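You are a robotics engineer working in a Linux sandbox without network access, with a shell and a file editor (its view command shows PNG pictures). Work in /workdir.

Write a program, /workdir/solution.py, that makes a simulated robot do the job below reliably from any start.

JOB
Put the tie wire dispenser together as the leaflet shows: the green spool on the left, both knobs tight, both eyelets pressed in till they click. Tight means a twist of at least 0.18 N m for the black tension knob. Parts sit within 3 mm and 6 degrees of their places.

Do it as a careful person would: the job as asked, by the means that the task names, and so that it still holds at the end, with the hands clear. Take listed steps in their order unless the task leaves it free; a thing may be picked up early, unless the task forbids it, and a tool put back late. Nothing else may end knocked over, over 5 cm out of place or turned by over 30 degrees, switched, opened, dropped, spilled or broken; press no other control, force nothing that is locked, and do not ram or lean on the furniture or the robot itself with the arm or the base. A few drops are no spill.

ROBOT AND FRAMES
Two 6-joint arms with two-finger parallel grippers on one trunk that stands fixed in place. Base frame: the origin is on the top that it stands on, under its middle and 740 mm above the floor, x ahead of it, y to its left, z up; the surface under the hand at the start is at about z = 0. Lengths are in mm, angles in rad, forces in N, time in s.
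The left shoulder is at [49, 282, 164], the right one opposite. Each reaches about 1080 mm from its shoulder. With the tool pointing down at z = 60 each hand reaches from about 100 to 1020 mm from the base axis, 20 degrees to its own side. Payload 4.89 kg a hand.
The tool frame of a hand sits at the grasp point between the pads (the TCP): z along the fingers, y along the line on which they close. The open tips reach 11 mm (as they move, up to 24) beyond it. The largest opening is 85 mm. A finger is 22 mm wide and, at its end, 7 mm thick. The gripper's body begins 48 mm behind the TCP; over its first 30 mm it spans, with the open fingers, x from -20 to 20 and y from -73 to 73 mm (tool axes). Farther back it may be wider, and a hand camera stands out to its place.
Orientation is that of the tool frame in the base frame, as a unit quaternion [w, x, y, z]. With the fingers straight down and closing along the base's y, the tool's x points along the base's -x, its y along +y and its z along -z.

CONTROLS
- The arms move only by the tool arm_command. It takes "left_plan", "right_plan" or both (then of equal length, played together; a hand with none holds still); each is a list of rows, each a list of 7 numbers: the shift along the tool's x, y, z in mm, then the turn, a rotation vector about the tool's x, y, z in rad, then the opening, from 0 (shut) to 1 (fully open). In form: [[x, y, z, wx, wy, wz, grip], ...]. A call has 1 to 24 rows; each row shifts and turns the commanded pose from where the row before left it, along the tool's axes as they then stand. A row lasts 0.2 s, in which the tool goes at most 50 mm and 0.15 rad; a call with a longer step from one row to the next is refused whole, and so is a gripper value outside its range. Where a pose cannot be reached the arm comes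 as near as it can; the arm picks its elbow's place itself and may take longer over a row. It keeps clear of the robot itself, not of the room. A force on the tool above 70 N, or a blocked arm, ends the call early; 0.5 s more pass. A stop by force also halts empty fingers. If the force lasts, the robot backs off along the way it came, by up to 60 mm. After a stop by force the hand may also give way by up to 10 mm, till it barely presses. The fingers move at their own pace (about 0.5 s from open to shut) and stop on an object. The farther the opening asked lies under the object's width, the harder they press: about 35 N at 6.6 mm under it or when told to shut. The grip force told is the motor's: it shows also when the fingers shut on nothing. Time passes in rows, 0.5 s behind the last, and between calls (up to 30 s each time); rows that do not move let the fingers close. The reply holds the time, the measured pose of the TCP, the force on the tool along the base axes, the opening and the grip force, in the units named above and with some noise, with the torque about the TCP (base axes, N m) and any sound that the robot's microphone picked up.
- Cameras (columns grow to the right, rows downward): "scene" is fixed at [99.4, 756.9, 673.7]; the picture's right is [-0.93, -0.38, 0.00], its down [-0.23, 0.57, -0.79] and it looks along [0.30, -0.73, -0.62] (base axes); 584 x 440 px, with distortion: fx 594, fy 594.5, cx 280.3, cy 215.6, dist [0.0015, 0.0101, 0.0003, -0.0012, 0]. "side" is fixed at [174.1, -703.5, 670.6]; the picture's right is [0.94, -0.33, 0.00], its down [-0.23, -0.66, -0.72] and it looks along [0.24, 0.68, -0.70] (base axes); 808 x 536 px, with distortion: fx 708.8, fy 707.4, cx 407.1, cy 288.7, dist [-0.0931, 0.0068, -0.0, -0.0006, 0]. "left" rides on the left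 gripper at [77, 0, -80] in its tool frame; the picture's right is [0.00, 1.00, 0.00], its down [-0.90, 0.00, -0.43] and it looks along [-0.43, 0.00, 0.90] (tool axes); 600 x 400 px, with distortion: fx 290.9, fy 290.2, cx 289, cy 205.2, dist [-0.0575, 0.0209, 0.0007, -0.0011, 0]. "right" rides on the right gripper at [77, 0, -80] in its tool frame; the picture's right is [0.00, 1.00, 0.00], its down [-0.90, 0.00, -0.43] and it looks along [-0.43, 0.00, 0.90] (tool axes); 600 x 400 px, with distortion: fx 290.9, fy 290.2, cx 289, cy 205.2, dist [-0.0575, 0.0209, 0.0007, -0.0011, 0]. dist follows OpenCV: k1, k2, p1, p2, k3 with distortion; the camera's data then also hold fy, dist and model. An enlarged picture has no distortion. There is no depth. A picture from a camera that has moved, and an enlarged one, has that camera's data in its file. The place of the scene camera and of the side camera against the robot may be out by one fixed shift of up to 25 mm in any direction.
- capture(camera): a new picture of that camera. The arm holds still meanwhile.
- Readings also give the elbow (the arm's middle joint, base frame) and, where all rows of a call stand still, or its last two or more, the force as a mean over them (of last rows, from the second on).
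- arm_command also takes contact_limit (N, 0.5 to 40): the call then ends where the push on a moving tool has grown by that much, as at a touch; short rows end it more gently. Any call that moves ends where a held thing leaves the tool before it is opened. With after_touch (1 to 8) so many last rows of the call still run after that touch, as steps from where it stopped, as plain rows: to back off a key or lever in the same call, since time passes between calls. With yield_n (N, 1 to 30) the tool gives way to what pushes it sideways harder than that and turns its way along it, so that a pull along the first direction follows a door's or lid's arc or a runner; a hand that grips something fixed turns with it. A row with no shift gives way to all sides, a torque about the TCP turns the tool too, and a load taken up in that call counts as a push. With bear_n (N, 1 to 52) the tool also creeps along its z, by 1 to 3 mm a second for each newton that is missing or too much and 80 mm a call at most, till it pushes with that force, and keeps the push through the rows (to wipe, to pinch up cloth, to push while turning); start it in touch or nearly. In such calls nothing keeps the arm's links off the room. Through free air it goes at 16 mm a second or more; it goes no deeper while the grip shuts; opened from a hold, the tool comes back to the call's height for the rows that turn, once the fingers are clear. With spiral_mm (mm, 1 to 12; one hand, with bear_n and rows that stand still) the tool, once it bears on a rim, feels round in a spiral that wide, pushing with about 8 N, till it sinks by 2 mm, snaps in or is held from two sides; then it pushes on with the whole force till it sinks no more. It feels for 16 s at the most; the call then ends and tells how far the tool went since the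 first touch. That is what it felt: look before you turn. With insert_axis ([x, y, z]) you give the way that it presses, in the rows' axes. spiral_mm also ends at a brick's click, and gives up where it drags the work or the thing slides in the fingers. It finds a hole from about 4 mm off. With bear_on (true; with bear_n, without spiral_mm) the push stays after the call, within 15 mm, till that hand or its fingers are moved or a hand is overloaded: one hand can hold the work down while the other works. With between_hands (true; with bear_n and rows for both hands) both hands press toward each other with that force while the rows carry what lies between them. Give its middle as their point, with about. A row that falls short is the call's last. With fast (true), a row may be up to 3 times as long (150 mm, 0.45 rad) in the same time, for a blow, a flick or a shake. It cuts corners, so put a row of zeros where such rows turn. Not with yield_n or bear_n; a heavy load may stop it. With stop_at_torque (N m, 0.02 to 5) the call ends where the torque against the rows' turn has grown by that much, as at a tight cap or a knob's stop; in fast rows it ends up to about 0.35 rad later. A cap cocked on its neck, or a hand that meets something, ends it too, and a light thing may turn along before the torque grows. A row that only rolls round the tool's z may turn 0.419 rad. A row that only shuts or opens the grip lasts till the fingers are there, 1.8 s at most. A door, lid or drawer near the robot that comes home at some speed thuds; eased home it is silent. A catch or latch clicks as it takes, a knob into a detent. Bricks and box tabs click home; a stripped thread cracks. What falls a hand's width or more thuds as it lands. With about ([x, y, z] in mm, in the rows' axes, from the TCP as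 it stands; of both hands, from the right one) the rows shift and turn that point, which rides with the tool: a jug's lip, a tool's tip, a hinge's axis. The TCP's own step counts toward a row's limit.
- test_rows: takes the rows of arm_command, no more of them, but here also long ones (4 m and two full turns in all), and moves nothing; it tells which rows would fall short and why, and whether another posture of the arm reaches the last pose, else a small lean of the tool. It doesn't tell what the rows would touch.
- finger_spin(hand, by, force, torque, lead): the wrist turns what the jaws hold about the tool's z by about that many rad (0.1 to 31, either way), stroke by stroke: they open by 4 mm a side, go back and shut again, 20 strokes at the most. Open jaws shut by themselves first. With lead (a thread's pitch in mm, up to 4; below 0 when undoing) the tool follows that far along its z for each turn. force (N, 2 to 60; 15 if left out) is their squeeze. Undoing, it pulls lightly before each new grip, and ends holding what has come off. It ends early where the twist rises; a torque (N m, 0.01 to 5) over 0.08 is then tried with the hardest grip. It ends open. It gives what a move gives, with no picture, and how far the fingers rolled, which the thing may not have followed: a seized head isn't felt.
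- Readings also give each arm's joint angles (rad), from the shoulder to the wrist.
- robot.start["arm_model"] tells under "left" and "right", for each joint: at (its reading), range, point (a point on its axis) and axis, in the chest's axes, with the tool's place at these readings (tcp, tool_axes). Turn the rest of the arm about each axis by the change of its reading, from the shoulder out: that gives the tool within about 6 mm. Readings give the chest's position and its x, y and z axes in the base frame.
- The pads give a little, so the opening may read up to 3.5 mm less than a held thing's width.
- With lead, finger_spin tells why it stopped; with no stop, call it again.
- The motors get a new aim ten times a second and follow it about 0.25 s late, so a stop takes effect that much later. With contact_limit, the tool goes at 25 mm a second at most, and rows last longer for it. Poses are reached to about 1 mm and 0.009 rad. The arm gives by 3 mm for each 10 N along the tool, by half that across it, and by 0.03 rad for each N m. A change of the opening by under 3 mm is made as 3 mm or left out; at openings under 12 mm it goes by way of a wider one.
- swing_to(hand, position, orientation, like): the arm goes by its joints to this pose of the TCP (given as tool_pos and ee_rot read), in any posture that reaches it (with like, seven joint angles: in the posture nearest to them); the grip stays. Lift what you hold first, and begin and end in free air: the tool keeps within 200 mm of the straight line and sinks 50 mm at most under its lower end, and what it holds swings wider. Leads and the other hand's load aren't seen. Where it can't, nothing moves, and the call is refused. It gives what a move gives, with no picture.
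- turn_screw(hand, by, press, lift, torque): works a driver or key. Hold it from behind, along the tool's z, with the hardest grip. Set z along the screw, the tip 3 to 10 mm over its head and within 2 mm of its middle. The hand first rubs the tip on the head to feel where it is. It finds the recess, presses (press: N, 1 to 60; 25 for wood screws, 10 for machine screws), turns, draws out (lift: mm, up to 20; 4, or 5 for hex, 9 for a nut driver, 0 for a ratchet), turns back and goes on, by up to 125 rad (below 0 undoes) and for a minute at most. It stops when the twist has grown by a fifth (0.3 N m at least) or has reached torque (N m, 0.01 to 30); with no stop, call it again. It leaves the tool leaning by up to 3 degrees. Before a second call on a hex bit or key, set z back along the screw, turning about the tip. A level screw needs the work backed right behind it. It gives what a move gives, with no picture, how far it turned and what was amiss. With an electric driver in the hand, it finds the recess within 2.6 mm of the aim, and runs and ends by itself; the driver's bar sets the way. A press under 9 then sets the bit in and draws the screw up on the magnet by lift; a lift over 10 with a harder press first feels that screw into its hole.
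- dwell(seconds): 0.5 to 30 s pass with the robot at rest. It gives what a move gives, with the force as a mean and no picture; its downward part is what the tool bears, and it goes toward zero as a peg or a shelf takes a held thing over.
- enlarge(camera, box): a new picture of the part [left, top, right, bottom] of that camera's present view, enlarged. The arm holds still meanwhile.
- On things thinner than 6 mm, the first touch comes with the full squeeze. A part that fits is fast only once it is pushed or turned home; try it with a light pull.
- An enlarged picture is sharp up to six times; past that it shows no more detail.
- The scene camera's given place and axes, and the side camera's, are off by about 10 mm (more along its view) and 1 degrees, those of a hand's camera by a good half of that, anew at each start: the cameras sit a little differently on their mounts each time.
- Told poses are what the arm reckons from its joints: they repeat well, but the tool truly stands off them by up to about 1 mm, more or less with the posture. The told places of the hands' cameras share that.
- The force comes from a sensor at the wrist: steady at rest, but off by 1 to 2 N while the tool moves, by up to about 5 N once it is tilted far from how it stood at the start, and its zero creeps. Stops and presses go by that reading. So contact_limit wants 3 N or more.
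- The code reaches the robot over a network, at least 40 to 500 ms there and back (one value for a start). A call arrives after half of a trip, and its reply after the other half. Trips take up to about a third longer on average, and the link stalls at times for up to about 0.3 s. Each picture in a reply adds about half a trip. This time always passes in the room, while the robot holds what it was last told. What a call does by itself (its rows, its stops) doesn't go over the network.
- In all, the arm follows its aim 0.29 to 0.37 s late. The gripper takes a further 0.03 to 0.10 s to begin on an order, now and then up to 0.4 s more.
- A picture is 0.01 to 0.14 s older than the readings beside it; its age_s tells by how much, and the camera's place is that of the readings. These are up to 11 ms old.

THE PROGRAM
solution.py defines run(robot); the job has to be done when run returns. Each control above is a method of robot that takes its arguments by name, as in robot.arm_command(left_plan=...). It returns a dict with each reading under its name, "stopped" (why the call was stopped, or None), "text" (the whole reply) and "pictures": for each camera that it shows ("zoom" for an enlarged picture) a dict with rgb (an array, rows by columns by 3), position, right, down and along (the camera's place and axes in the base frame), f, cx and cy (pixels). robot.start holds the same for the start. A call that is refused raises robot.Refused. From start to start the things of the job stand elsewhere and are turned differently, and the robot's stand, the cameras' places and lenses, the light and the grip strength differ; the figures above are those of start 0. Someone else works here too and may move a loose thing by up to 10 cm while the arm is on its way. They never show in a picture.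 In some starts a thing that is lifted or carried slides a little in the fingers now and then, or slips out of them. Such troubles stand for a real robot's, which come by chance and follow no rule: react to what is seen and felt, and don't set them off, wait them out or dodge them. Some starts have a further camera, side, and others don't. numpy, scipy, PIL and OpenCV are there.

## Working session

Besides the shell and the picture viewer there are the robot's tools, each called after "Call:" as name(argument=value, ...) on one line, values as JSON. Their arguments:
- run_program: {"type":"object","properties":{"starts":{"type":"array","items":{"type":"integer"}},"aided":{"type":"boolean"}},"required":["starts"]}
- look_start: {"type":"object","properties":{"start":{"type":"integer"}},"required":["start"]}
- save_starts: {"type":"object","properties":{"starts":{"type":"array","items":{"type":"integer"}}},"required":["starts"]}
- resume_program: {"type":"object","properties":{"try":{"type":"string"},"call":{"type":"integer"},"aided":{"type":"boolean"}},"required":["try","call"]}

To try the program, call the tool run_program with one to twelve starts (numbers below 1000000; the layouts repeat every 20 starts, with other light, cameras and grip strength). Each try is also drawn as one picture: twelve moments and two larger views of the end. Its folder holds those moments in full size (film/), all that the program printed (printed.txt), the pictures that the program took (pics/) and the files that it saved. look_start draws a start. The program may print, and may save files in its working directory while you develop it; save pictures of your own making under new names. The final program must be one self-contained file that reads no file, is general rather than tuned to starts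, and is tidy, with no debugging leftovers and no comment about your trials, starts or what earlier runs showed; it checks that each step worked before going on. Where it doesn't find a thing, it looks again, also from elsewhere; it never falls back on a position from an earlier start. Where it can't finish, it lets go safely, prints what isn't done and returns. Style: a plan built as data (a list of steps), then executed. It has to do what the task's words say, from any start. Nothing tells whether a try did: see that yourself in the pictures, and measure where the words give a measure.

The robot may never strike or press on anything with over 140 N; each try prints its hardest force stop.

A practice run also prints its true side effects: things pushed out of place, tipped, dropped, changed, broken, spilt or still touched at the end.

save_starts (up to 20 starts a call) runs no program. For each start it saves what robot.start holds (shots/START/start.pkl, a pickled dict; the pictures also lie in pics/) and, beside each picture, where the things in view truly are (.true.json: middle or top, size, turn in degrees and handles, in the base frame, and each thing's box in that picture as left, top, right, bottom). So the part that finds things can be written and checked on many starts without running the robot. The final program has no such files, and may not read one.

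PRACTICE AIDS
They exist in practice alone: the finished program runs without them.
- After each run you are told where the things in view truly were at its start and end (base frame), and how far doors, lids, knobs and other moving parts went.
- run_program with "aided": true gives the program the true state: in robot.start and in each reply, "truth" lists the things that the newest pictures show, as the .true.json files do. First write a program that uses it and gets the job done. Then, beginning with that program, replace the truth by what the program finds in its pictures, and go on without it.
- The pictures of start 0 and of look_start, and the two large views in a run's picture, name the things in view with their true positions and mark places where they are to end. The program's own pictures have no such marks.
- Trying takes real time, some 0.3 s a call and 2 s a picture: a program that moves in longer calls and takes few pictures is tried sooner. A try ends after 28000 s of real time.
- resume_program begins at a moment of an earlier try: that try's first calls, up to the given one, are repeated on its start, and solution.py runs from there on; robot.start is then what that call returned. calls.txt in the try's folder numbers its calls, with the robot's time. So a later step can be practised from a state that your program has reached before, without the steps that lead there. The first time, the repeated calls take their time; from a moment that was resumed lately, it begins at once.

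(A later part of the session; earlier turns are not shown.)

Call:
run_program(starts=[3,6,10,19], aided=true)

```text
start 3: the program ran to its end; ended at 108 s after 72 calls; force stops 0; side effects: none; picture: runs/009_start3/film.png
truly, at the start (base frame, mm): wire guide bridge middle [304.0, -325.0, 43.0], turned 3.0 degrees; cork brake pad middle [122.0, 246.0, 5.0], turned 140.0 degrees; green wire spool middle [376.0, 421.0, 39.0], turned 89.0 degrees; blue thrust collar middle [314.0, 450.0, 20.0], turned 60.0 degrees; cork brake pad middle [191.0, 170.0, 19.0], turned 31.0 degrees; bare wire spool middle [426.0, 232.0, 39.0], turned -96.0 degrees; blue thrust collar middle [185.0, 262.0, 20.0], turned -53.0 degrees; black tension knob middle [195.0, -111.0, 22.0], turned 28.0 degrees; white guide eyelet middle [243.0, -89.0, 23.0], turned 53.0 degrees; black tension knob middle [156.0, -221.0, 15.0], turned -155.0 degrees; white guide eyelet middle [274.0, -220.0, 23.0], turned 10.0 degrees; tie wire leaflet middle [591.0, 5.0, 133.0], turned -87.0 degrees; red dispenser foot middle [325.0, 80.0, 62.0], turned -90.0 degrees; tie wire work board middle [315.0, 80.0, 14.0], turned -90.0 degrees; orange work t-shirt middle [304.0, 658.0, 40.0], its own corners (two of the hem, then the upper outer ends) [[307.0, 776.0, 7.0], [315.0, 640.0, 1.0], [197.0, 757.0, 5.0], [370.0, 737.0, 1.0]], the middle of its top edge [284.0, 529.0, 10.0], 13% lying open
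truly, at the end (base frame, mm): wire guide bridge middle [283.0, 80.0, 59.0], turned 90.0 degrees; cork brake pad middle [122.0, 246.0, 5.0], turned 140.0 degrees; green wire spool middle [376.0, 421.0, 39.0], turned 89.0 degrees; blue thrust collar middle [314.0, 450.0, 20.0], turned 60.0 degrees; cork brake pad middle [191.0, 170.0, 19.0], turned 31.0 degrees; bare wire spool middle [426.0, 232.0, 39.0], turned -96.0 degrees; blue thrust collar middle [185.0, 262.0, 20.0], turned -53.0 degrees; black tension knob middle [195.0, -111.0, 22.0], turned 27.0 degrees; white guide eyelet middle [283.0, 128.0, 90.0], turned 143.0 degrees; black tension knob middle [156.0, -221.0, 14.0], turned -155.0 degrees; white guide eyelet middle [283.0, 32.0, 90.0], turned 3.0 degrees; red dispenser foot middle [325.0, 80.0, 62.0], turned -90.0 degrees; tie wire work board middle [315.0, 80.0, 14.0], turned -90.0 degrees; tie wire leaflet middle [591.0, 5.0, 133.0], turned -87.0 degrees; orange work t-shirt middle [304.0, 658.0, 40.0], its own corners (two of the hem, then the upper outer ends) [[307.0, 776.0, 7.0], [315.0, 640.0, 1.0], [197.0, 757.0, 5.0], [370.0, 737.0, 1.0]], the middle of its top edge [284.0, 529.0, 10.0], 13% lying open

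start 6: the program ran to its end; ended at 220 s after 121 calls; force stops 0; side effects: none; picture: runs/009_start6/film.png
truly, at the start (base frame, mm): wire guide bridge middle [391.0, -324.0, 43.0], turned -72.0 degrees; cork brake pad middle [155.0, 354.0, 14.0], turned -55.0 degrees; green wire spool middle [404.0, 421.0, 39.0], turned 113.0 degrees; blue thrust collar middle [219.0, 209.0, 20.0], turned -99.0 degrees; cork brake pad middle [288.0, 261.0, 19.0], turned 24.0 degrees; bare wire spool middle [451.0, 217.0, 39.0], turned -104.0 degrees; blue thrust collar middle [258.0, 410.0, 20.0], turned -88.0 degrees; black tension knob middle [192.0, -221.0, 22.0], turned -34.0 degrees; white guide eyelet middle [308.0, -150.0, 23.0], turned -74.0 degrees; black tension knob middle [155.0, -305.0, 14.0], turned -123.0 degrees; white guide eyelet middle [300.0, -241.0, 23.0], turned 111.0 degrees; tie wire leaflet middle [590.0, -47.0, 133.0], turned -87.0 degrees; red dispenser foot middle [325.0, 30.0, 62.0], turned -90.0 degrees; tie wire work board middle [315.0, 30.0, 14.0], turned -90.0 degrees; orange work t-shirt middle [304.0, 608.0, 40.0], its own corners (two of the hem, then the upper outer ends) [[307.0, 726.0, 7.0], [315.0, 590.0, 1.0], [197.0, 707.0, 5.0], [370.0, 687.0, 1.0]], the middle of its top edge [284.0, 479.0, 10.0], 13% lying open
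truly, at the end (base frame, mm): wire guide bridge middle [391.0, -324.0, 43.0], turned -72.0 degrees; cork brake pad middle [155.0, 354.0, 14.0], turned -55.0 degrees; green wire spool middle [352.0, 78.0, 64.0], turned 113.0 degrees; blue thrust collar middle [219.0, 209.0, 20.0], turned -99.0 degrees; cork brake pad middle [352.0, 78.0, 35.0], turned 22.0 degrees; bare wire spool middle [451.0, 217.0, 39.0], turned -104.0 degrees; blue thrust collar middle [258.0, 410.0, 20.0], turned -88.0 degrees; black tension knob middle [352.0, 78.0, 109.0], turned 172.0 degrees; white guide eyelet middle [308.0, -150.0, 23.0], turned -74.0 degrees; black tension knob middle [155.0, -305.0, 14.0], turned -123.0 degrees; white guide eyelet middle [300.0, -241.0, 23.0], turned 111.0 degrees; red dispenser foot middle [325.0, 30.0, 62.0], turned -90.0 degrees; tie wire work board middle [315.0, 30.0, 14.0], turned -90.0 degrees; tie wire leaflet middle [590.0, -47.0, 133.0], turned -87.0 degrees; orange work t-shirt middle [304.0, 608.0, 40.0], its own corners (two of the hem, then the upper outer ends) [[307.0, 726.0, 7.0], [315.0, 590.0, 1.0], [197.0, 707.0, 5.0], [370.0, 687.0, 1.0]], the middle of its top edge [284.0, 479.0, 10.0], 13% lying open

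start 10: the program ran to its end; ended at 275 s after 79 calls; force stops 0; side effects: none; picture: runs/009_start10/film.png
truly, at the start (base frame, mm): wire guide bridge middle [446.0, -184.0, 43.0], turned -53.0 degrees; cork brake pad middle [197.0, 325.0, 12.0], turned -153.0 degrees; green wire spool middle [472.0, 398.0, 39.0], turned -73.0 degrees; blue thrust collar middle [293.0, 430.0, 20.0], turned 87.0 degrees; cork brake pad middle [288.0, 338.0, 19.0], turned 117.0 degrees; bare wire spool middle [495.0, 209.0, 39.0], turned -114.0 degrees; blue thrust collar middle [248.0, 263.0, 20.0], turned -64.0 degrees; black tension knob middle [262.0, -179.0, 22.0], turned -54.0 degrees; white guide eyelet middle [354.0, -162.0, 23.0], turned -77.0 degrees; black tension knob middle [196.0, -317.0, 8.0], turned 168.0 degrees; white guide eyelet middle [397.0, -328.0, 23.0], turned 93.0 degrees; tie wire leaflet middle [645.0, 30.0, 133.0], turned -90.0 degrees; red dispenser foot middle [375.0, 30.0, 62.0], turned -90.0 degrees; tie wire work board middle [365.0, 30.0, 14.0], turned -90.0 degrees
truly, at the end (base frame, mm): wire guide bridge middle [446.0, -184.0, 43.0], turned -53.0 degrees; cork brake pad middle [197.0, 325.0, 12.0], turned -153.0 degrees; green wire spool middle [402.0, 78.0, 64.0], turned -73.0 degrees; blue thrust collar middle [402.0, 77.0, 95.0], turned 87.0 degrees; cork brake pad middle [402.0, 78.0, 34.0], turned 116.0 degrees; bare wire spool middle [495.0, 209.0, 39.0], turned -114.0 degrees; blue thrust collar middle [248.0, 263.0, 20.0], turned -64.0 degrees; black tension knob middle [402.0, 78.0, 109.0], turned -86.0 degrees; white guide eyelet middle [354.0, -162.0, 23.0], turned -77.0 degrees; black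 tension knob middle [196.0, -317.0, 8.0], turned 168.0 degrees; white guide eyelet middle [397.0, -328.0, 23.0], turned 93.0 degrees; red dispenser foot middle [375.0, 30.0, 62.0], turned -90.0 degrees; tie wire work board middle [365.0, 30.0, 14.0], turned -90.0 degrees; tie wire leaflet middle [645.0, 30.0, 133.0], turned -90.0 degrees; orange work t-shirt middle [354.0, 608.0, 40.0], its own corners (two of the hem, then the upper outer ends) [[357.0, 726.0, 7.0], [365.0, 590.0, 1.0], [247.0, 707.0, 5.0], [420.0, 687.0, 1.0]], the middle of its top edge [334.0, 479.0, 10.0], 13% lying open

start 19: the program ran to its end; ended at 112 s after 81 calls; force stops 0; side effects: none; picture: runs/009_start19/film.png
truly, at the start (base frame, mm): wire guide bridge middle [465.0, -260.0, 43.0], turned -90.0 degrees; cork brake pad middle [302.0, 370.0, 19.0], turned -5.0 degrees; green wire spool middle [468.0, 408.0, 39.0], turned 29.0 degrees; blue thrust collar middle [218.0, 291.0, 20.0], turned -17.0 degrees; cork brake pad middle [172.0, -15.0, 5.0], turned -159.0 degrees; bare wire spool middle [488.0, 183.0, 39.0], turned -79.0 degrees; blue thrust collar middle [185.0, 220.0, 6.0], turned -88.0 degrees; black tension knob middle [240.0, -220.0, 22.0], turned 167.0 degrees; white guide eyelet middle [408.0, -245.0, 23.0], turned 16.0 degrees; black tension knob middle [229.0, -287.0, 22.0], turned -33.0 degrees; white guide eyelet middle [399.0, -347.0, 23.0], turned -128.0 degrees; tie wire leaflet middle [643.0, 11.0, 133.0], turned -87.0 degrees; red dispenser foot middle [375.0, 30.0, 62.0], turned -90.0 degrees; tie wire work board middle [365.0, 30.0, 14.0], turned -90.0 degrees
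truly, at the end (base frame, mm): wire guide bridge middle [333.0, 30.0, 59.0], turned -90.0 degrees; cork brake pad middle [302.0, 370.0, 19.0], turned -5.0 degrees; green wire spool middle [468.0, 408.0, 39.0], turned 29.0 degrees; blue thrust collar middle [218.0, 291.0, 20.0], turned -17.0 degrees; cork brake pad middle [172.0, -15.0, 5.0], turned -159.0 degrees; bare wire spool middle [488.0, 183.0, 39.0], turned -79.0 degrees; blue thrust collar middle [185.0, 220.0, 6.0], turned -88.0 degrees; black tension knob middle [240.0, -220.0, 22.0], turned 167.0 degrees; white guide eyelet middle [333.0, 79.0, 91.0], turned 104.0 degrees; black tension knob middle [229.0, -287.0, 22.0], turned -33.0 degrees; white guide eyelet middle [333.0, -17.0, 91.0], turned -130.0 degrees; red dispenser foot middle [375.0, 30.0, 62.0], turned -90.0 degrees; tie wire work board middle [365.0, 30.0, 14.0], turned -90.0 degrees; tie wire leaflet middle [643.0, 11.0, 133.0], turned -87.0 degrees; orange work t-shirt middle [354.0, 608.0, 40.0], its own corners (two of the hem, then the upper outer ends) [[356.0, 726.0, 7.0], [365.0, 590.0, 1.0], [247.0, 707.0, 5.0], [420.0, 687.0, 1.0]], the middle of its top edge [334.0, 480.0, 10.0], 13% lying open
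```

```bash
cd /workdir; for s in 3 19; do echo == $s; cut -c1-260 runs/009_start$s/log.txt | grep -v '^\(left\|right\|chest\)'; done
```

```text
== 3
[325.  80.] (304.0, -325.0)
gripped 10.8 [ 304.3 -324.5   84.7] z [  -4.05    1.9  -999.99] F [-0.7, 0.2, 2.4] T [-0.04, -0.04, 0.03] w 21.9 38.1 None 
lifted 12.2 [ 303.1 -325.5  179.4] z [    1.95     2.05 -1000.  ] F [0.1, 0.5, -2.2] T [-0.09, 0.02, -0.02] w 21.9 38.4 None 
above 21.4 [283.7  79.8 118.7] z [  -2.84   -5.65 -999.98] F [0.5, 0.1, -1.6] T [-0.04, 0.07, 0.01] w 21.9 38.2 None 
STOP stopped in row 7 (right hand): the force on the tool changed by as much as was asked; the commanded pose now lies on the row's line, as far along as the tool got
down 23.6 [283.2  80.3 100.7] z [  -1.42   -4.24 -999.99] F [-0.5, -0.6, 3.2] T [-0.45, 0.08, -0.05] w 21.9 38.3 stopped in row 7 (right hand): the force on the tool changed by as much as was asked; the commanded pose now lies on the row's line, as far along a
bear 25.4 [283.3  80.4 100.7] z [  -4.24   -4.24 -999.98] F [-0.7, -1.7, 8.1] T [-0.08, 0.18, 0.01] w 21.9 37.8 None 
bear 27.2 [283.5  80.5 100.6] z [  -5.66   -2.82 -999.98] F [-2.5, -4.0, 17.7] T [-0.17, 0.27, -0.01] w 21.9 38.6 None 
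released 28.9 [283.5  80.4 100.6] z [  -5.66   -2.82 -999.98] F [0.3, 0.9, 0.0] T [-0.13, 0.04, -0.01] w 34.0 0.1 None 
[{'name': 'wire guide bridge', 'centre': [283.0, 80.0, 59.0], 'size': [168.0, 22.0, 58.0], 'yaw': 90.0, 'tilt': 0, 'foot_top_z': [30.0, 88.0]}]
gripped 42.7 [242.8 -89.   47.1] z [  -3.99    8.   -999.96] F [0.5, 0.4, 0.3] T [-0.07, 0.06, 0.01] w 18.1 26.8 None 
lifted 44.3 [242.7 -89.5 179.8] z [   4.     -2.01 -999.99] F [0.6, 0.4, -0.9] T [-0.08, 0.1, 0.01] w 18.1 27.1 None 
above 51.3 [283.4 127.7 123.8] z [  -1.41    4.25 -999.99] F [-0.7, 0.5, -0.6] T [-0.1, -0.1, -0.01] w 18.1 26.7 None 
STOP stopped in row 4 (right hand): the force on the tool changed by as much as was asked; the commanded pose now lies on the row's line, as far along as the tool got
down 53.1 [283.7 127.4 115.3] z [   7.07    1.4  -999.97] F [0.1, 0.1, 0.6] T [-0.02, 0.03, 0.01] w 18.1 26.8 stopped in row 4 (right hand): the force on the tool changed by as much as was asked; the commanded pose now lies on the row's line, as far along as t
bear 54.9 [283.9 127.7 115.1] z [   7.07    1.4  -999.97] F [-0.7, -1.0, 7.4] T [-0.04, 0.07, 0.0] w 18.1 27.2 None 
bear 56.7 [283.9 128.2 114.8] z [   7.07    1.4  -999.97] F [-1.1, -2.1, 11.6] T [-0.07, 0.08, 0.01] w 18.1 26.7 None 
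bear 58.5 [283.8 127.6 114.3] z [   7.07    1.4  -999.97] F [-1.8, -2.8, 14.2] T [-0.18, 0.12, 0.0] w 18.1 27.5 None {'heard': 'snap'}
bear 60.4 [283.8 127.7 114. ] z [   9.91    4.23 -999.94] F [-0.7, -4.6, 18.7] T [-0.19, 0.08, -0.01] w 18.1 27.5 None 
bear 62.2 [284.  128.1 112.3] z [   8.48    5.65 -999.95] F [-1.7, -3.9, 24.9] T [-0.15, 0.12, 0.02] w 18.1 27.2 None 
bear 64.1 [284.2 128.2 112.2] z [   5.66    2.82 -999.98] F [-3.8, -7.1, 30.4] T [-0.25, 0.21, 0.04] w 18.1 26.9 None 
_grip_force: 26.9
[{'name': 'white guide eyelet', 'centre': [284.0, 128.0, 90.0], 'size': [18.0, 17.0, 17.0], 'yaw': 143.0, 'tilt': 1, 'foot_top_z': [81.0, 98.0]}, {'name': 'white guide eyelet', 'centre': [274.0, -220.0, 23.0], 'size': [18.0, 17.0, 17.0], 'yaw': 10.0, 'tilt': 0
released 66.2 [284.  128.2 112.2] z [   5.66    2.82 -999.98] F [0.0, -0.1, -0.1] T [0.01, 0.0, -0.01] w 30.0 0.0 None 
[{'name': 'white guide eyelet', 'centre': [283.0, 128.0, 90.0], 'size': [18.0, 17.0, 17.0], 'yaw': 143.0, 'tilt': 0, 'foot_top_z': [81.0, 98.0]}, {'name': 'white guide eyelet', 'centre': [274.0, -220.0, 23.0], 'size': [18.0, 17.0, 17.0], 'yaw': 10.0, 'tilt': 0
gripped 76.6 [ 274.7 -219.9   47.4] z [  -6.      1.99 -999.98] F [-0.2, 0.4, -0.2] T [-0.06, -0.03, 0.0] w 17.6 26.2 None 
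lifted 78.2 [ 272.6 -219.9  180. ] z [   2.     -4.   -999.99] F [-0.3, 0.4, -0.5] T [-0.06, -0.03, -0.01] w 17.6 26.4 None 
above 83.2 [283.  32. 124.] z [    2.     2. -1000.] F [0.0, 0.0, 0.8] T [-0.01, 0.0, 0.01] w 17.6 25.9 None 
STOP stopped in row 4 (right hand): the force on the tool changed by as much as was asked; the commanded pose now lies on the row's line, as far along as the tool got
down 84.9 [284.   32.2 115.5] z [  -8.     -6.   -999.95] F [0.0, 1.1, 1.2] T [-0.17, 0.02, -0.01] w 17.6 26.9 stopped in row 4 (right hand): the force on the tool changed by as much as was asked; the commanded pose now lies on the row's line, as far along as 
step 86.4 [284.   32.2 115.5] z [  -8.     -6.   -999.95] F [0.0, 1.2, 2.6] T [-0.21, 0.02, -0.01] w 17.6 26.4 None 
step 87.8 [284.2  32.4 115.4] z [  -8.     -6.   -999.95] F [0.1, 0.5, 5.0] T [-0.17, 0.06, -0.01] w 17.6 26.4 None 
step 89.2 [284.4  32.2 115.4] z [  -6.     -2.   -999.98] F [-0.1, 2.1, 7.2] T [-0.14, 0.06, 0.0] w 17.6 25.8 None 
step 90.6 [283.9  32.5 115.3] z [  -6.     -2.   -999.98] F [-0.3, -0.9, 10.3] T [-0.15, -0.03, -0.01] w 17.6 26.3 None 
step 92.0 [284.4  32.5 115.3] z [  -6.      0.   -999.98] F [-0.8, 0.7, 12.9] T [-0.08, 0.0, 0.0] w 17.6 26.7 None 
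step 93.4 [284.1  32.5 115.2] z [  -4.      0.   -999.99] F [-0.6, -0.1, 15.2] T [-0.07, -0.05, 0.0] w 17.6 26.0 None 
step 94.8 [284.4  32.3 114.7] z [  -6.      0.   -999.98] F [-2.4, -0.6, 15.8] T [-0.08, -0.01, 0.01] w 17.6 25.9 None {'heard': 'snap'}
step 96.3 [284.2  32.5 114.6] z [  -4.     -2.   -999.99] F [-1.6, -3.6, 18.4] T [-0.18, -0.08, 0.02] w 17.6 26.1 None 
step 97.7 [284.6  32.4 114.5] z [  -6.      0.   -999.98] F [-2.8, -0.7, 20.5] T [-0.15, -0.06, 0.02] w 17.6 26.4 None 
step 99.1 [284.5  32.4 112.9] z [  -4.      0.   -999.99] F [-0.9, -0.9, 20.5] T [-0.12, -0.06, 0.02] w 17.6 25.6 None 
step 100.5 [284.2  32.3 112.4] z [  -4.      0.   -999.99] F [-1.0, -0.3, 18.4] T [-0.11, -0.07, 0.02] w 17.3 25.3 None 
step 102.0 [283.7  32.3 112.2] z [  -4.      0.   -999.99] F [-2.0, -1.1, 22.5] T [-0.15, -0.04, 0.02] w 17.3 25.6 None 
step 103.4 [284.2  32.4 112.2] z [  -8.     -2.   -999.97] F [-3.8, -5.7, 26.0] T [-0.1, 0.09, 0.02] w 17.3 25.7 None 
step 104.8 [284.2  32.4 112.2] z [  -8.     -2.   -999.97] F [-3.4, -5.3, 25.8] T [-0.16, 0.14, 0.03] w 17.3 25.3 None 
17.3
[{'name': 'white guide eyelet', 'centre': [284.0, 128.0, 90.0], 'size': [18.0, 17.0, 17.0], 'yaw': 143.0, 'tilt': 1, 'foot_top_z': [81.0, 98.0]}, {'name': 'white guide eyelet', 'centre': [284.0, 32.0, 90.0], 'size': [18.0, 17.0, 17.0], 'yaw': 3.0, 'tilt': 1, '
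released 106.4 [284.1  32.3 112.1] z [  -8.      0.   -999.97] F [-0.5, 0.2, -0.2] T [-0.04, -0.08, 0.01] w 30.5 0.1 None 
[{'name': 'white guide eyelet', 'centre': [283.0, 128.0, 90.0], 'size': [18.0, 17.0, 17.0], 'yaw': 143.0, 'tilt': 0, 'foot_top_z': [81.0, 98.0]}, {'name': 'white guide eyelet', 'centre': [283.0, 32.0, 90.0], 'size': [18.0, 17.0, 17.0], 'yaw': 3.0, 'tilt': 0, '
== 19
[375.  30.] (465.0, -260.0)
gripped 13.6 [ 464.7 -260.2   84.4] z [   -2.83     0.   -1000.  ] F [-0.1, 0.0, 0.1] T [0.0, -0.03, -0.01] w 21.8 24.7 None 
lifted 14.9 [ 464.7 -260.1  180.1] z [    2.83     0.01 -1000.  ] F [-0.2, -0.2, -1.6] T [0.03, -0.03, -0.01] w 21.8 24.5 None 
above 21.4 [333.5  29.8 118.7] z [    2.83    -0.   -1000.  ] F [-0.1, 0.1, -1.6] T [-0.01, -0.01, 0.0] w 21.8 24.3 None 
STOP stopped in row 7 (right hand): the force on the tool changed by as much as was asked; the commanded pose now lies on the row's line, as far along as the tool got
down 23.6 [333.4  29.9 100.5] z [   -0.       2.83 -1000.  ] F [-0.3, -0.6, 0.6] T [0.09, -0.02, 0.01] w 21.8 24.8 stopped in row 7 (right hand): the force on the tool changed by as much as was asked; the commanded pose now lies on the row's line, as far along
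bear 25.3 [333.5  30.  100.5] z [  -1.42    4.24 -999.99] F [-1.7, -1.9, 7.7] T [-0.05, 0.04, -0.02] w 21.8 24.6 None 
bear 27.0 [333.7  30.  100.4] z [  -1.42    4.24 -999.99] F [-3.5, -4.1, 17.8] T [-0.08, 0.1, -0.02] w 21.8 24.7 None 
released 28.5 [333.6  30.  100.4] z [  -1.42    4.24 -999.99] F [-0.1, 0.1, 0.0] T [-0.02, -0.02, -0.01] w 34.3 0.1 None 
[{'name': 'wire guide bridge', 'centre': [333.0, 30.0, 59.0], 'size': [168.0, 22.0, 58.0], 'yaw': -90.0, 'tilt': 0, 'foot_top_z': [30.0, 88.0]}]
gripped 42.4 [ 408.  -244.8   47.1] z [   1.99    6.   -999.98] F [-0.1, 0.2, 0.1] T [-0.01, -0.03, 0.0] w 17.9 17.1 None 
lifted 43.9 [ 407.8 -244.8  180.3] z [   3.99   -4.01 -999.98] F [-0.2, -0.1, -0.6] T [0.01, -0.03, -0.02] w 17.9 17.1 None 
above 52.1 [333.1  78.2 124.7] z [   -0.      -2.83 -1000.  ] F [0.0, 0.1, -0.5] T [-0.01, -0.02, -0.01] w 17.9 17.1 None 
STOP stopped in row 4 (right hand): the force on the tool changed by as much as was asked; the commanded pose now lies on the row's line, as far along as the tool got
down 53.7 [333.6  78.6 115.4] z [    2.83    -0.   -1000.  ] F [-0.4, -0.3, 0.5] T [0.05, -0.03, 0.0] w 17.9 17.3 stopped in row 4 (right hand): the force on the tool changed by as much as was asked; the commanded pose now lies on the row's line, as far along 
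bear 55.4 [333.4  78.7 115.2] z [   4.25    1.41 -999.99] F [-0.6, -0.8, 6.8] T [0.01, -0.02, -0.01] w 17.9 17.3 None 
bear 57.1 [333.9  79.1 114.2] z [   4.24    1.41 -999.99] F [-0.7, -1.5, 11.5] T [-0.03, -0.03, 0.01] w 17.9 17.3 None 
bear 58.9 [333.7  79.1 112.4] z [   2.83    2.82 -999.99] F [-1.4, -2.3, 15.7] T [-0.08, 0.04, 0.0] w 17.9 17.4 None 
bear 60.6 [334.   79.1 112.3] z [   1.42    4.24 -999.99] F [-3.4, -1.6, 18.6] T [-0.09, 0.12, 0.01] w 17.9 16.9 None 
bear 62.3 [333.6  79.1 112.2] z [   1.42    4.24 -999.99] F [-3.0, -1.8, 24.7] T [-0.09, 0.18, 0.0] w 17.9 16.7 None 
bear 64.0 [333.9  79.1 112.1] z [  -1.41    4.24 -999.99] F [-5.4, -4.1, 30.6] T [-0.14, 0.27, 0.01] w 17.9 17.6 None 
ght_grip_force: 17.6
[{'name': 'white guide eyelet', 'centre': [334.0, 79.0, 91.0], 'size': [18.0, 17.0, 17.0], 'yaw': 104.0, 'tilt': 0, 'foot_top_z': [82.0, 99.0]}, {'name': 'white guide eyelet', 'centre': [399.0, -347.0, 23.0], 'size': [18.0, 17.0, 17.0], 'yaw': -128.0, 'tilt': 
released 66.0 [333.7  79.1 112.5] z [  -1.41    4.24 -999.99] F [-0.1, 0.2, -0.4] T [-0.03, -0.03, 0.0] w 30.0 0.0 None 
[{'name': 'white guide eyelet', 'centre': [333.0, 79.0, 91.0], 'size': [18.0, 17.0, 17.0], 'yaw': 104.0, 'tilt': 0, 'foot_top_z': [82.0, 99.0]}, {'name': 'white guide eyelet', 'centre': [399.0, -347.0, 23.0], 'size': [18.0, 17.0, 17.0], 'yaw': -128.0, 'tilt': 
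gripped 78.2 [ 398.7 -347.    47.8] z [   4.01   -1.99 -999.99] F [-0.2, -0.1, 0.0] T [0.01, -0.03, 0.0] w 17.9 17.6 None 
lifted 79.7 [ 398.4 -346.6  180.2] z [   -0.    -2. -1000.] F [0.0, 0.2, -0.7] T [-0.01, -0.01, -0.01] w 17.9 17.3 None 
above 88.2 [332.8 -18.1 124.3] z [   3.99   -4.01 -999.98] F [-0.2, -0.2, -0.4] T [0.03, -0.02, 0.0] w 17.9 18.1 None 
STOP stopped in row 4 (right hand): the force on the tool changed by as much as was asked; the commanded pose now lies on the row's line, as far along as the tool got
down 89.7 [333.3 -17.7 116.3] z [  -5.99    4.01 -999.97] F [-0.2, -0.2, 0.8] T [0.07, -0.02, 0.0] w 17.9 17.3 stopped in row 4 (right hand): the force on the tool changed by as much as was asked; the commanded pose now lies on the row's line, as far along as 
step 91.0 [333.3 -17.7 116.2] z [  -5.99    4.01 -999.97] F [-0.3, -0.5, 2.4] T [0.04, -0.03, 0.01] w 17.9 17.1 None 
step 92.5 [333.5 -17.6 116.2] z [  -5.99    4.01 -999.97] F [-0.4, -0.8, 4.7] T [0.03, -0.02, 0.0] w 17.9 17.3 None 
step 93.8 [333.  -17.6 116.1] z [  -3.99    4.01 -999.98] F [-0.1, -0.4, 7.1] T [0.02, -0.05, 0.01] w 17.9 17.8 None 
step 95.1 [333.3 -17.6 116. ] z [  -3.99    4.01 -999.98] F [-0.4, -0.6, 9.9] T [-0.01, -0.03, -0.01] w 17.9 17.0 None 
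step 96.4 [333.1 -17.5 115.8] z [  -3.99    4.01 -999.98] F [-0.4, -0.7, 11.7] T [-0.01, -0.05, 0.01] w 17.9 17.8 None 
step 97.8 [334.  -17.8 114.6] z [  -3.99    6.01 -999.97] F [-0.6, 0.7, 11.9] T [0.0, -0.02, 0.0] w 17.9 17.3 None 
step 99.1 [333.6 -17.7 114.3] z [  -3.99    4.01 -999.98] F [-0.4, -0.5, 11.6] T [-0.05, -0.02, 0.0] w 17.9 17.1 None 
step 100.4 [333.5 -17.3 112.9] z [  -3.99    4.01 -999.98] F [-0.4, -0.3, 11.6] T [-0.08, -0.03, 0.0] w 17.9 17.2 None 
step 101.7 [333.2 -17.5 112.2] z [  -3.99    6.01 -999.97] F [-0.7, 1.8, 13.4] T [-0.06, -0.01, 0.0] w 17.9 17.5 None 
step 103.0 [333.6 -17.4 112.1] z [  -6.      2.01 -999.98] F [-1.8, -2.1, 15.5] T [-0.12, 0.05, 0.01] w 17.9 17.5 None 
step 104.3 [333.3 -17.3 112.1] z [  -4.      2.01 -999.99] F [-1.5, -1.8, 17.7] T [-0.14, -0.01, 0.0] w 17.9 17.2 None 
step 105.6 [333.3 -17.4 112.1] z [  -3.99    4.01 -999.98] F [-1.7, 1.0, 19.9] T [-0.13, 0.03, -0.03] w 17.9 17.0 None 
step 106.9 [333.3 -17.3 112.1] z [  -4.      2.01 -999.99] F [-2.0, -2.7, 22.9] T [-0.16, 0.01, 0.01] w 17.9 17.0 None 
step 108.2 [333.4 -17.4 112.1] z [  -3.99    4.01 -999.98] F [-2.6, 0.2, 24.8] T [-0.19, 0.06, 0.0] w 17.9 17.5 None 
7.9
[{'name': 'white guide eyelet', 'centre': [333.0, 79.0, 91.0], 'size': [18.0, 17.0, 17.0], 'yaw': 104.0, 'tilt': 0, 'foot_top_z': [82.0, 99.0]}, {'name': 'white guide eyelet', 'centre': [334.0, -17.0, 91.0], 'size': [18.0, 17.0, 17.0], 'yaw': -130.0, 'tilt': 0
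released 109.8 [333.3 -17.4 112.3] z [  -6.      2.01 -999.98] F [-0.1, 0.3, -0.2] T [-0.05, -0.02, 0.01] w 30.0 0.0 None 
[{'name': 'white guide eyelet', 'centre': [333.0, 79.0, 91.0], 'size': [18.0, 17.0, 17.0], 'yaw': 104.0, 'tilt': 0, 'foot_top_z': [82.0, 99.0]}, {'name': 'white guide eyelet', 'centre': [333.0, -17.0, 91.0], 'size': [18.0, 17.0, 17.0], 'yaw': -130.0, 'tilt': 0
```

```bash
cd /workdir; for s in 6 10; do echo == $s; cut -c1-260 runs/009_start$s/log.txt | grep -v '^\(left\|right\|chest\)'; done
```

```text
== 6
[325.  30.] (391.0, -324.0)
gripped 13.7 [287.8 261.3  38.5] z [    0.     0. -1000.] F [-0.2, -0.3, 0.3] T [0.06, -0.05, 0.0] w 41.6 33.6 None 
lifted 15.3 [288.3 261.  179.5] z [    0.     0. -1000.] F [0.3, 0.2, -0.3] T [-0.02, 0.02, -0.02] w 41.6 33.7 None 
above 22.6 [352.2  78.4 136. ] z [    0.     0. -1000.] F [-0.2, -0.3, 0.2] T [0.04, -0.03, 0.0] w 41.6 34.2 None 
down 27.1 [352.5  78.   66. ] z [    0.     0. -1000.] F [0.4, -0.2, -0.1] T [0.03, 0.06, -0.01] w 41.6 34.2 None 
released 28.3 [352.5  78.   66. ] z [    0.     0. -1000.] F [0.0, 0.0, 0.2] T [0.01, 0.02, -0.01] w 50.8 0.0 None 
gripped 38.3 [404.1 421.3  64.2] z [    0.     0. -1000.] F [0.0, -0.5, 0.4] T [0.12, -0.03, -0.01] w 54.8 34.5 None 
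lifted 39.8 [403.4 420.1 179.8] z [    0.     0. -1000.] F [0.8, -0.1, -4.1] T [0.02, 0.12, 0.0] w 54.8 34.6 None 
above 47.7 [352.1  78.6 163.4] z [    0.     0. -1000.] F [0.5, 0.1, -3.8] T [0.01, 0.07, -0.01] w 54.8 34.4 None 
STOP stopped in row 20 (left hand): the force on the tool changed by as much as was asked; the commanded pose now lies on the row's line, as far along as the tool got
down 52.7 [352.   78.1  89.2] z [    0.     0. -1000.] F [0.5, -0.2, -2.1] T [0.01, 0.04, 0.01] w 54.8 34.5 stopped in row 20 (left hand): the force on the tool changed by as much as was asked; the commanded pose now lies on the row's line, as far along as the
released 54.0 [352.   78.1  89.2] z [    0.    -2. -1000.] F [0.1, 0.2, 0.1] T [-0.04, 0.0, 0.0] w 64.4 0.1 None 
gripped 65.8 [258.6 410.3  93.1] z [   0.      4.   -999.99] F [0.5, -0.3, 0.1] T [0.04, 0.08, 0.02] w 18.4 0.2 None 
lifted 67.3 [257.5 409.7 180.3] z [   0.      6.   -999.98] F [0.4, 0.2, -0.5] T [-0.04, 0.06, -0.02] w 18.4 0.0 None 
above 75.6 [351.8  77.5 137.9] z [  -2.      4.   -999.99] F [0.7, -0.1, 0.1] T [0.0, 0.1, 0.02] w 18.4 0.0 None 
down 77.9 [353.   77.9 113.1] z [   8.01    1.98 -999.97] F [-0.1, -0.5, 3.0] T [0.06, 0.07, 0.02] w 18.4 0.0 None 
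released 79.1 [352.9  77.9 112.4] z [   8.01    1.98 -999.97] F [0.6, -0.7, 0.5] T [0.09, 0.06, 0.03] w 36.4 0.0 None 
gripped 94.8 [ 191.6 -220.8   40.8] z [  -8.      2.   -999.97] F [-0.1, -0.5, 3.3] T [-0.01, 0.1, -0.01] w 32.0 34.0 None 
lifted 96.4 [ 190.9 -221.7  179.5] z [    0.     0. -1000.] F [0.0, -0.6, -0.3] T [0.05, 0.01, -0.03] w 32.0 34.1 None 
q6 0.805
wound 101.7 [352.   77.4 181.1] z [   1.03    4.35 -999.99] F [0.5, 0.1, -0.2] T [-0.01, 0.07, 0.02] w 32.0 34.0 None 
[0.805, 0.236, 0.0, 1.738, 1.979, 1.569, -2.8]
above 104.0 [352.6  78.  139.4] z [  -0.93    3.89 -999.99] F [0.4, 0.2, 0.3] T [-0.04, 0.05, 0.0] w 32.0 34.5 None 
STOP stopped in row 3 (right hand): the force on the tool changed by as much as was asked; the commanded pose now lies on the row's line, as far along as the tool got
down 105.5 [352.4  78.1 135.4] z [   -0.46     1.95 -1000.  ] F [0.7, -0.1, 0.6] T [-0.02, 0.09, 0.0] w 32.0 34.2 stopped in row 3 (right hand): the force on the tool changed by as much as was asked; the commanded pose now lies on the row's line, as far along 
turn 110.0 [352.4  78.3 134.1] z [   -1.08     1.68 -1000.  ] F [1.4, 2.4, 2.4] T [0.11, 0.31, 0.01] w 32.0 33.8 None 
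[0.806, 0.291, 0.0, 1.801, 2.093, 1.569, 2.805]
[{'name': 'black tension knob', 'centre': [352.0, 78.0, 115.0], 'size': [32.0, 32.0, 16.0], 'yaw': -149.0, 'tilt': 0, 'foot_top_z': [107.0, 123.0]}, {'name': 'black tension knob', 'centre': [155.0, -305.0, 14.0], 'size': [32.0, 32.0, 16.0], 'yaw': -123.0, 'til
regrip 116.8 [352.1  78.  132.5] z [   3.89    0.93 -999.99] F [0.5, -0.2, 0.3] T [0.03, 0.1, -0.01] w 31.6 34.5 None 
turn 121.8 [352.1  78.1 131.3] z [   -1.68    -1.09 -1000.  ] F [-0.4, -1.2, 4.6] T [-0.05, 0.1, 0.01] w 31.6 34.6 None 
[0.806, 0.295, 0.0, 1.805, 2.098, 1.571, 2.796]
[{'name': 'black tension knob', 'centre': [352.0, 78.0, 114.0], 'size': [32.0, 32.0, 16.0], 'yaw': -110.0, 'tilt': 0, 'foot_top_z': [106.0, 122.0]}, {'name': 'black tension knob', 'centre': [155.0, -305.0, 14.0], 'size': [32.0, 32.0, 16.0], 'yaw': -123.0, 'til
regrip 129.0 [352.3  78.2 129.1] z [    0.47    -1.94 -1000.  ] F [0.0, 0.2, 0.1] T [0.0, 0.03, -0.04] w 31.2 34.1 None 
turn 133.1 [352.3  78.4 128.2] z [  -0.49    4.44 -999.99] F [-1.7, 3.4, -0.3] T [0.02, 0.14, 0.03] w 30.8 34.5 None 
[0.805, 0.297, 0.0, 1.81, 2.11, 1.569, 2.8]
[{'name': 'black tension knob', 'centre': [352.0, 78.0, 113.0], 'size': [32.0, 32.0, 16.0], 'yaw': -71.0, 'tilt': 0, 'foot_top_z': [105.0, 121.0]}, {'name': 'black tension knob', 'centre': [155.0, -305.0, 14.0], 'size': [32.0, 32.0, 16.0], 'yaw': -123.0, 'tilt
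regrip 140.1 [352.2  78.1 128.1] z [    1.48     2.41 -1000.  ] F [0.0, 0.7, 0.1] T [-0.07, 0.02, -0.01] w 31.6 34.2 None 
turn 144.2 [352.2  78.2 127.1] z [    0.     0. -1000.] F [0.6, -0.6, 2.4] T [0.13, 0.35, 0.02] w 31.6 34.4 None 
[0.806, 0.3, 0.0, 1.81, 2.108, 1.571, 2.803]
[{'name': 'black tension knob', 'centre': [352.0, 78.0, 112.0], 'size': [32.0, 32.0, 16.0], 'yaw': -33.0, 'tilt': 0, 'foot_top_z': [104.0, 120.0]}, {'name': 'black tension knob', 'centre': [155.0, -305.0, 14.0], 'size': [32.0, 32.0, 16.0], 'yaw': -123.0, 'tilt
regrip 151.0 [352.2  78.1 126.7] z [    2.41    -1.48 -1000.  ] F [0.3, 0.2, -0.4] T [-0.04, 0.06, -0.01] w 32.0 34.0 None 
turn 154.6 [352.1  78.4 125.5] z [    1.09    -1.68 -1000.  ] F [-0.6, -0.5, 2.4] T [-0.04, 0.06, 0.02] w 32.0 34.5 None 
[0.806, 0.302, 0.0, 1.812, 2.112, 1.573, 2.798]
[{'name': 'black tension knob', 'centre': [352.0, 78.0, 111.0], 'size': [32.0, 32.0, 16.0], 'yaw': 6.0, 'tilt': 0, 'foot_top_z': [103.0, 119.0]}, {'name': 'black tension knob', 'centre': [155.0, -305.0, 14.0], 'size': [32.0, 32.0, 16.0], 'yaw': -123.0, 'tilt':
regrip 161.6 [352.4  78.1 125.4] z [    1.48     2.41 -1000.  ] F [0.5, -0.2, 0.2] T [0.07, 0.23, -0.01] w 31.2 33.8 None 
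turn 166.5 [352.2  78.2 124.4] z [   -1.68    -1.08 -1000.  ] F [-2.8, -0.5, 3.2] T [0.06, 0.28, 0.02] w 31.2 34.4 None 
[0.806, 0.304, 0.0, 1.812, 2.114, 1.569, 2.801]
[{'name': 'black tension knob', 'centre': [352.0, 78.0, 110.0], 'size': [32.0, 32.0, 16.0], 'yaw': 46.0, 'tilt': 0, 'foot_top_z': [102.0, 118.0]}, {'name': 'black tension knob', 'centre': [155.0, -305.0, 14.0], 'size': [32.0, 32.0, 16.0], 'yaw': -123.0, 'tilt'
regrip 173.7 [352.1  78.  123.9] z [   3.43    2.88 -999.99] F [-2.9, 1.5, -0.4] T [0.17, 0.15, 0.0] w 31.2 33.7 None 
turn 177.1 [352.7  77.9 123.1] z [   3.72   -2.48 -999.99] F [1.7, -0.9, 0.6] T [0.03, -0.1, -0.13] w 31.6 34.9 stopped in row 12 (right hand): the torque grew by the amount asked; the commanded pose is now the measured one {'stopped in row 12 (right hand)': '
[0.808, 0.304, 0.0, 1.815, 2.121, 1.576, 1.056]
[{'name': 'black tension knob', 'centre': [352.0, 78.0, 109.0], 'size': [32.0, 32.0, 16.0], 'yaw': -172.0, 'tilt': 0, 'foot_top_z': [101.0, 117.0]}, {'name': 'black tension knob', 'centre': [155.0, -305.0, 14.0], 'size': [32.0, 32.0, 16.0], 'yaw': -123.0, 'til
regrip 182.0 [351.6  78.  122.8] z [  -0.65   -3.95 -999.99] F [0.6, 0.7, 0.6] T [-0.02, 0.11, 0.02] w 31.6 34.5 None 
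-1.953 [0.05, 0.0, 0.16] [0.1, -0.1, -0.2] 31.6 [-174.0, -123.0] None
-1.894 [-0.01, 0.03, 0.22] [0.2, 0.1, -0.1] 31.6 [-178.0, -123.0] None
-1.836 [-0.03, 0.07, 0.22] [0.4, 0.3, -0.1] 31.6 [179.0, -123.0] None
-1.772 [-0.04, 0.05, 0.23] [0.4, 0.1, -0.2] 31.6 [175.0, -123.0] None
-1.717 [0.0, 0.07, 0.24] [0.4, 0.0, -0.4] 31.6 [172.0, -123.0] None
-1.66 [-0.02, 0.02, 0.39] [0.2, 0.0, -0.3] 31.6 [172.0, -123.0] None
-1.599 [-0.03, 0.02, 0.34] [0.1, 0.3, 0.0] 31.6 [172.0, -123.0] None
-1.531 [-0.11, 0.11, 0.22] [0.8, 0.3, -0.2] 31.6 [172.0, -123.0] None
-1.471 [0.01, 0.1, 0.18] [0.4, -0.3, 0.5] 31.2 [172.0, -123.0] None
-1.419 [-0.01, 0.06, 0.41] [0.7, 0.5, -0.3] 30.8 [172.0, -123.0] None
-1.36 [0.03, 0.02, 0.67] [0.4, 0.0, -0.3] 31.2 [172.0, -123.0] None
-1.306 [0.04, -0.07, 0.57] [-0.2, -0.3, 0.6] 31.2 [172.0, -123.0] None
-1.243 [-0.13, 0.11, 0.47] [1.2, 0.0, 0.2] 31.6 [172.0, -123.0] None
-1.178 [-0.02, 0.08, 0.44] [0.3, 0.2, 0.4] 31.6 [172.0, -123.0] None
-1.115 [0.0, 0.06, 0.35] [0.7, 0.6, 0.3] 31.6 [172.0, -123.0] None
-1.054 [-0.05, 0.09, 0.27] [0.7, 0.4, 0.2] 31.6 [172.0, -123.0] None
-0.997 [-0.01, 0.08, 0.2] [0.8, 0.0, 0.1] 31.6 [172.0, -123.0] None
-0.932 [-0.05, 0.06, 0.17] [0.9, -1.8, 0.3] 31.2 [172.0, -123.0] None
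-0.881 [0.01, 0.01, 0.47] [0.3, 1.2, -0.5] 30.8 [172.0, -123.0] None
-0.824 [-0.04, 0.11, 0.58] [0.9, 0.3, 0.2] 31.2 [172.0, -123.0] None
-0.764 [-0.03, 0.04, 0.54] [0.5, 0.1, 0.1] 31.6 [172.0, -123.0] None
-0.703 [-0.03, -0.03, 0.47] [0.6, 0.3, 0.1] 31.6 [172.0, -123.0] None
-0.641 [0.02, 0.05, 0.39] [0.8, -0.1, -0.3] 31.6 [172.0, -123.0] None
-0.578 [-0.07, -0.04, 0.33] [-0.7, -1.2, 0.1] 31.6 [172.0, -123.0] None
time: 216.9
released 218.6 [351.9  77.7 122.5] z [   0.99   -4.36 -999.99] F [0.3, 0.3, -0.2] T [-0.06, 0.05, -0.02] w 46.4 0.1 None 
== 10
[375.  30.] (446.0, -184.0)
gripped 14.3 [287.8 337.8  37.6] z [   0.     -4.   -999.99] F [-0.3, 0.2, 0.6] T [-0.02, -0.04, 0.01] w 42.1 20.0 None 
lifted 15.8 [286.5 338.1 180. ] z [  -2.     -4.   -999.99] F [0.2, 0.2, -0.5] T [-0.02, 0.03, -0.02] w 42.1 20.5 None 
above 23.7 [402.   77.8 137.1] z [    0.     0. -1000.] F [-0.1, -0.2, -0.1] T [0.04, -0.01, -0.01] w 42.1 20.2 None 
down 28.3 [401.9  77.6  65. ] z [    0.     0. -1000.] F [-1.0, 0.3, -0.3] T [-0.02, -0.09, 0.01] w 42.1 20.5 None 
released 29.5 [401.9  77.6  64.9] z [    0.     0. -1000.] F [-0.7, 0.1, -0.3] T [-0.01, -0.09, 0.0] w 50.0 0.2 None 
gripped 42.1 [471.9 397.7  64.7] z [   2.      6.   -999.98] F [0.1, 1.2, -0.2] T [-0.15, 0.01, 0.03] w 54.3 23.0 None 
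lifted 43.5 [471.5 398.1 179.4] z [  -2.     -4.   -999.99] F [0.2, -0.1, -4.1] T [0.01, 0.02, -0.01] w 54.3 22.4 None 
above 51.2 [402.5  78.1 163.6] z [  -1.98    4.01 -999.99] F [-0.1, 0.1, -4.3] T [-0.01, -0.02, 0.0] w 54.3 22.8 None 
STOP stopped in row 20 (left hand): the force on the tool changed by as much as was asked; the commanded pose now lies on the row's line, as far along as the tool got
down 56.1 [402.3  77.6  89.8] z [  -2.      4.   -999.99] F [-0.1, 0.1, -2.7] T [-0.03, -0.03, 0.0] w 54.3 22.2 stopped in row 20 (left hand): the force on the tool changed by as much as was asked; the commanded pose now lies on the row's line, as far along as
released 57.3 [402.3  77.6  89.9] z [  -2.      4.   -999.99] F [-0.1, 0.2, -0.3] T [-0.03, -0.02, 0.0] w 64.0 0.1 None 
gripped 70.0 [293.5 429.8  45.9] z [   6.      2.   -999.98] F [-0.2, 0.3, -0.1] T [-0.04, -0.01, 0.01] w 25.9 18.9 None 
lifted 71.7 [293.2 430.1 180. ] z [  -4.     -2.   -999.99] F [-0.8, 0.3, -0.7] T [-0.05, -0.1, -0.01] w 25.9 17.3 None 
above 79.9 [401.9  77.5 139.4] z [    2.    -2. -1000.] F [-0.2, -0.6, -0.3] T [0.09, -0.03, 0.0] w 25.9 18.3 None 
STOP stopped in row 7 (left hand): the force on the tool changed by as much as was asked; the commanded pose now lies on the row's line, as far along as the tool got
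down 82.2 [402.8  77.4 121.2] z [    2.    -2. -1000.] F [-0.2, -0.2, 0.0] T [0.02, -0.06, 0.0] w 25.9 18.7 stopped in row 7 (left hand): the force on the tool changed by as much as was asked; the commanded pose now lies on the row's line, as far along as the 
released 83.4 [402.8  77.4 121.2] z [    2.    -2. -1000.] F [-0.3, -0.3, -0.4] T [0.04, -0.04, 0.01] w 35.9 0.2 None 
gripped 97.8 [ 262.  -179.2   40.4] z [    0.     0. -1000.] F [0.0, -0.1, 0.4] T [0.02, 0.02, 0.0] w 31.6 17.6 None 
lifted 99.3 [ 261.5 -179.4  180.6] z [    0.     0. -1000.] F [-0.1, 0.1, -0.1] T [-0.01, -0.01, -0.02] w 31.6 18.1 None 
above 107.0 [402.2  77.5 140.2] z [    0.     0. -1000.] F [0.3, -0.1, -0.2] T [0.01, 0.05, -0.01] w 31.6 18.2 None 
STOP stopped in row 3 (right hand): the force on the tool changed by as much as was asked; the commanded pose now lies on the row's line, as far along as the tool got
down 108.5 [401.9  77.9 135.1] z [    0.     2. -1000.] F [0.5, 0.5, 0.4] T [0.03, 0.05, 0.03] w 31.6 17.8 stopped in row 3 (right hand): the force on the tool changed by as much as was asked; the commanded pose now lies on the row's line, as far along as the 
turn 110.9 [402.3  78.  134.5] z [  -4.47    0.23 -999.99] F [-4.1, 1.7, 7.4] T [-0.04, 0.07, 0.03] w 31.6 17.6 None 
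spin 161.3 [402.5  78.  131.8] z [   0.73   -5.95 -999.98] F [0.0, -0.1, 0.1] T [0.0, 0.01, -0.01] w 47.5 0.0 None {'fingers rolled': 10.001, 'strokes': 5}
[{'name': 'black tension knob', 'centre': [402.0, 78.0, 114.0], 'size': [32.0, 32.0, 16.0], 'yaw': -39.0, 'tilt': 0, 'foot_top_z': [106.0, 122.0]}, {'name': 'black tension knob', 'centre': [196.0, -317.0, 8.0], 'size': [32.0, 32.0, 16.0], 'yaw': 168.0, 'tilt':
spin 201.8 [401.9  78.2 130.2] z [  -9.86  -10.53 -999.9 ] F [0.5, -0.1, -0.2] T [0.0, 0.08, -0.01] w 47.5 0.1 None {'fingers rolled': 10.001, 'strokes': 5}
[{'name': 'black tension knob', 'centre': [402.0, 78.0, 112.0], 'size': [32.0, 32.0, 16.0], 'yaw': 109.0, 'tilt': 0, 'foot_top_z': [104.0, 120.0]}, {'name': 'black tension knob', 'centre': [196.0, -317.0, 8.0], 'size': [32.0, 32.0, 16.0], 'yaw': 168.0, 'tilt':
spin 272.6 [401.9  78.1 126.4] z [  -6.9    -7.24 -999.95] F [0.6, 0.3, -0.2] T [-0.05, 0.08, 0.0] w 47.2 0.0 the twist at the wrist rose to the torque asked for {'fingers rolled': 15.987, 'strokes': 8}
[{'name': 'black tension knob', 'centre': [402.0, 78.0, 109.0], 'size': [32.0, 32.0, 16.0], 'yaw': -86.0, 'tilt': 0, 'foot_top_z': [101.0, 117.0]}, {'name': 'black tension knob', 'centre': [196.0, -317.0, 8.0], 'size': [32.0, 32.0, 16.0], 'yaw': 168.0, 'tilt':
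 0.0
fingers rolled: 15.987
strokes: 8
stopped: the twist at the wrist rose to the torque asked for
released 273.7 [401.9  78.1 126.4] z [  -6.9    -7.24 -999.95] F [0.4, 0.4, -0.1] T [-0.06, 0.06, -0.01] w 47.2 0.1 None 
```

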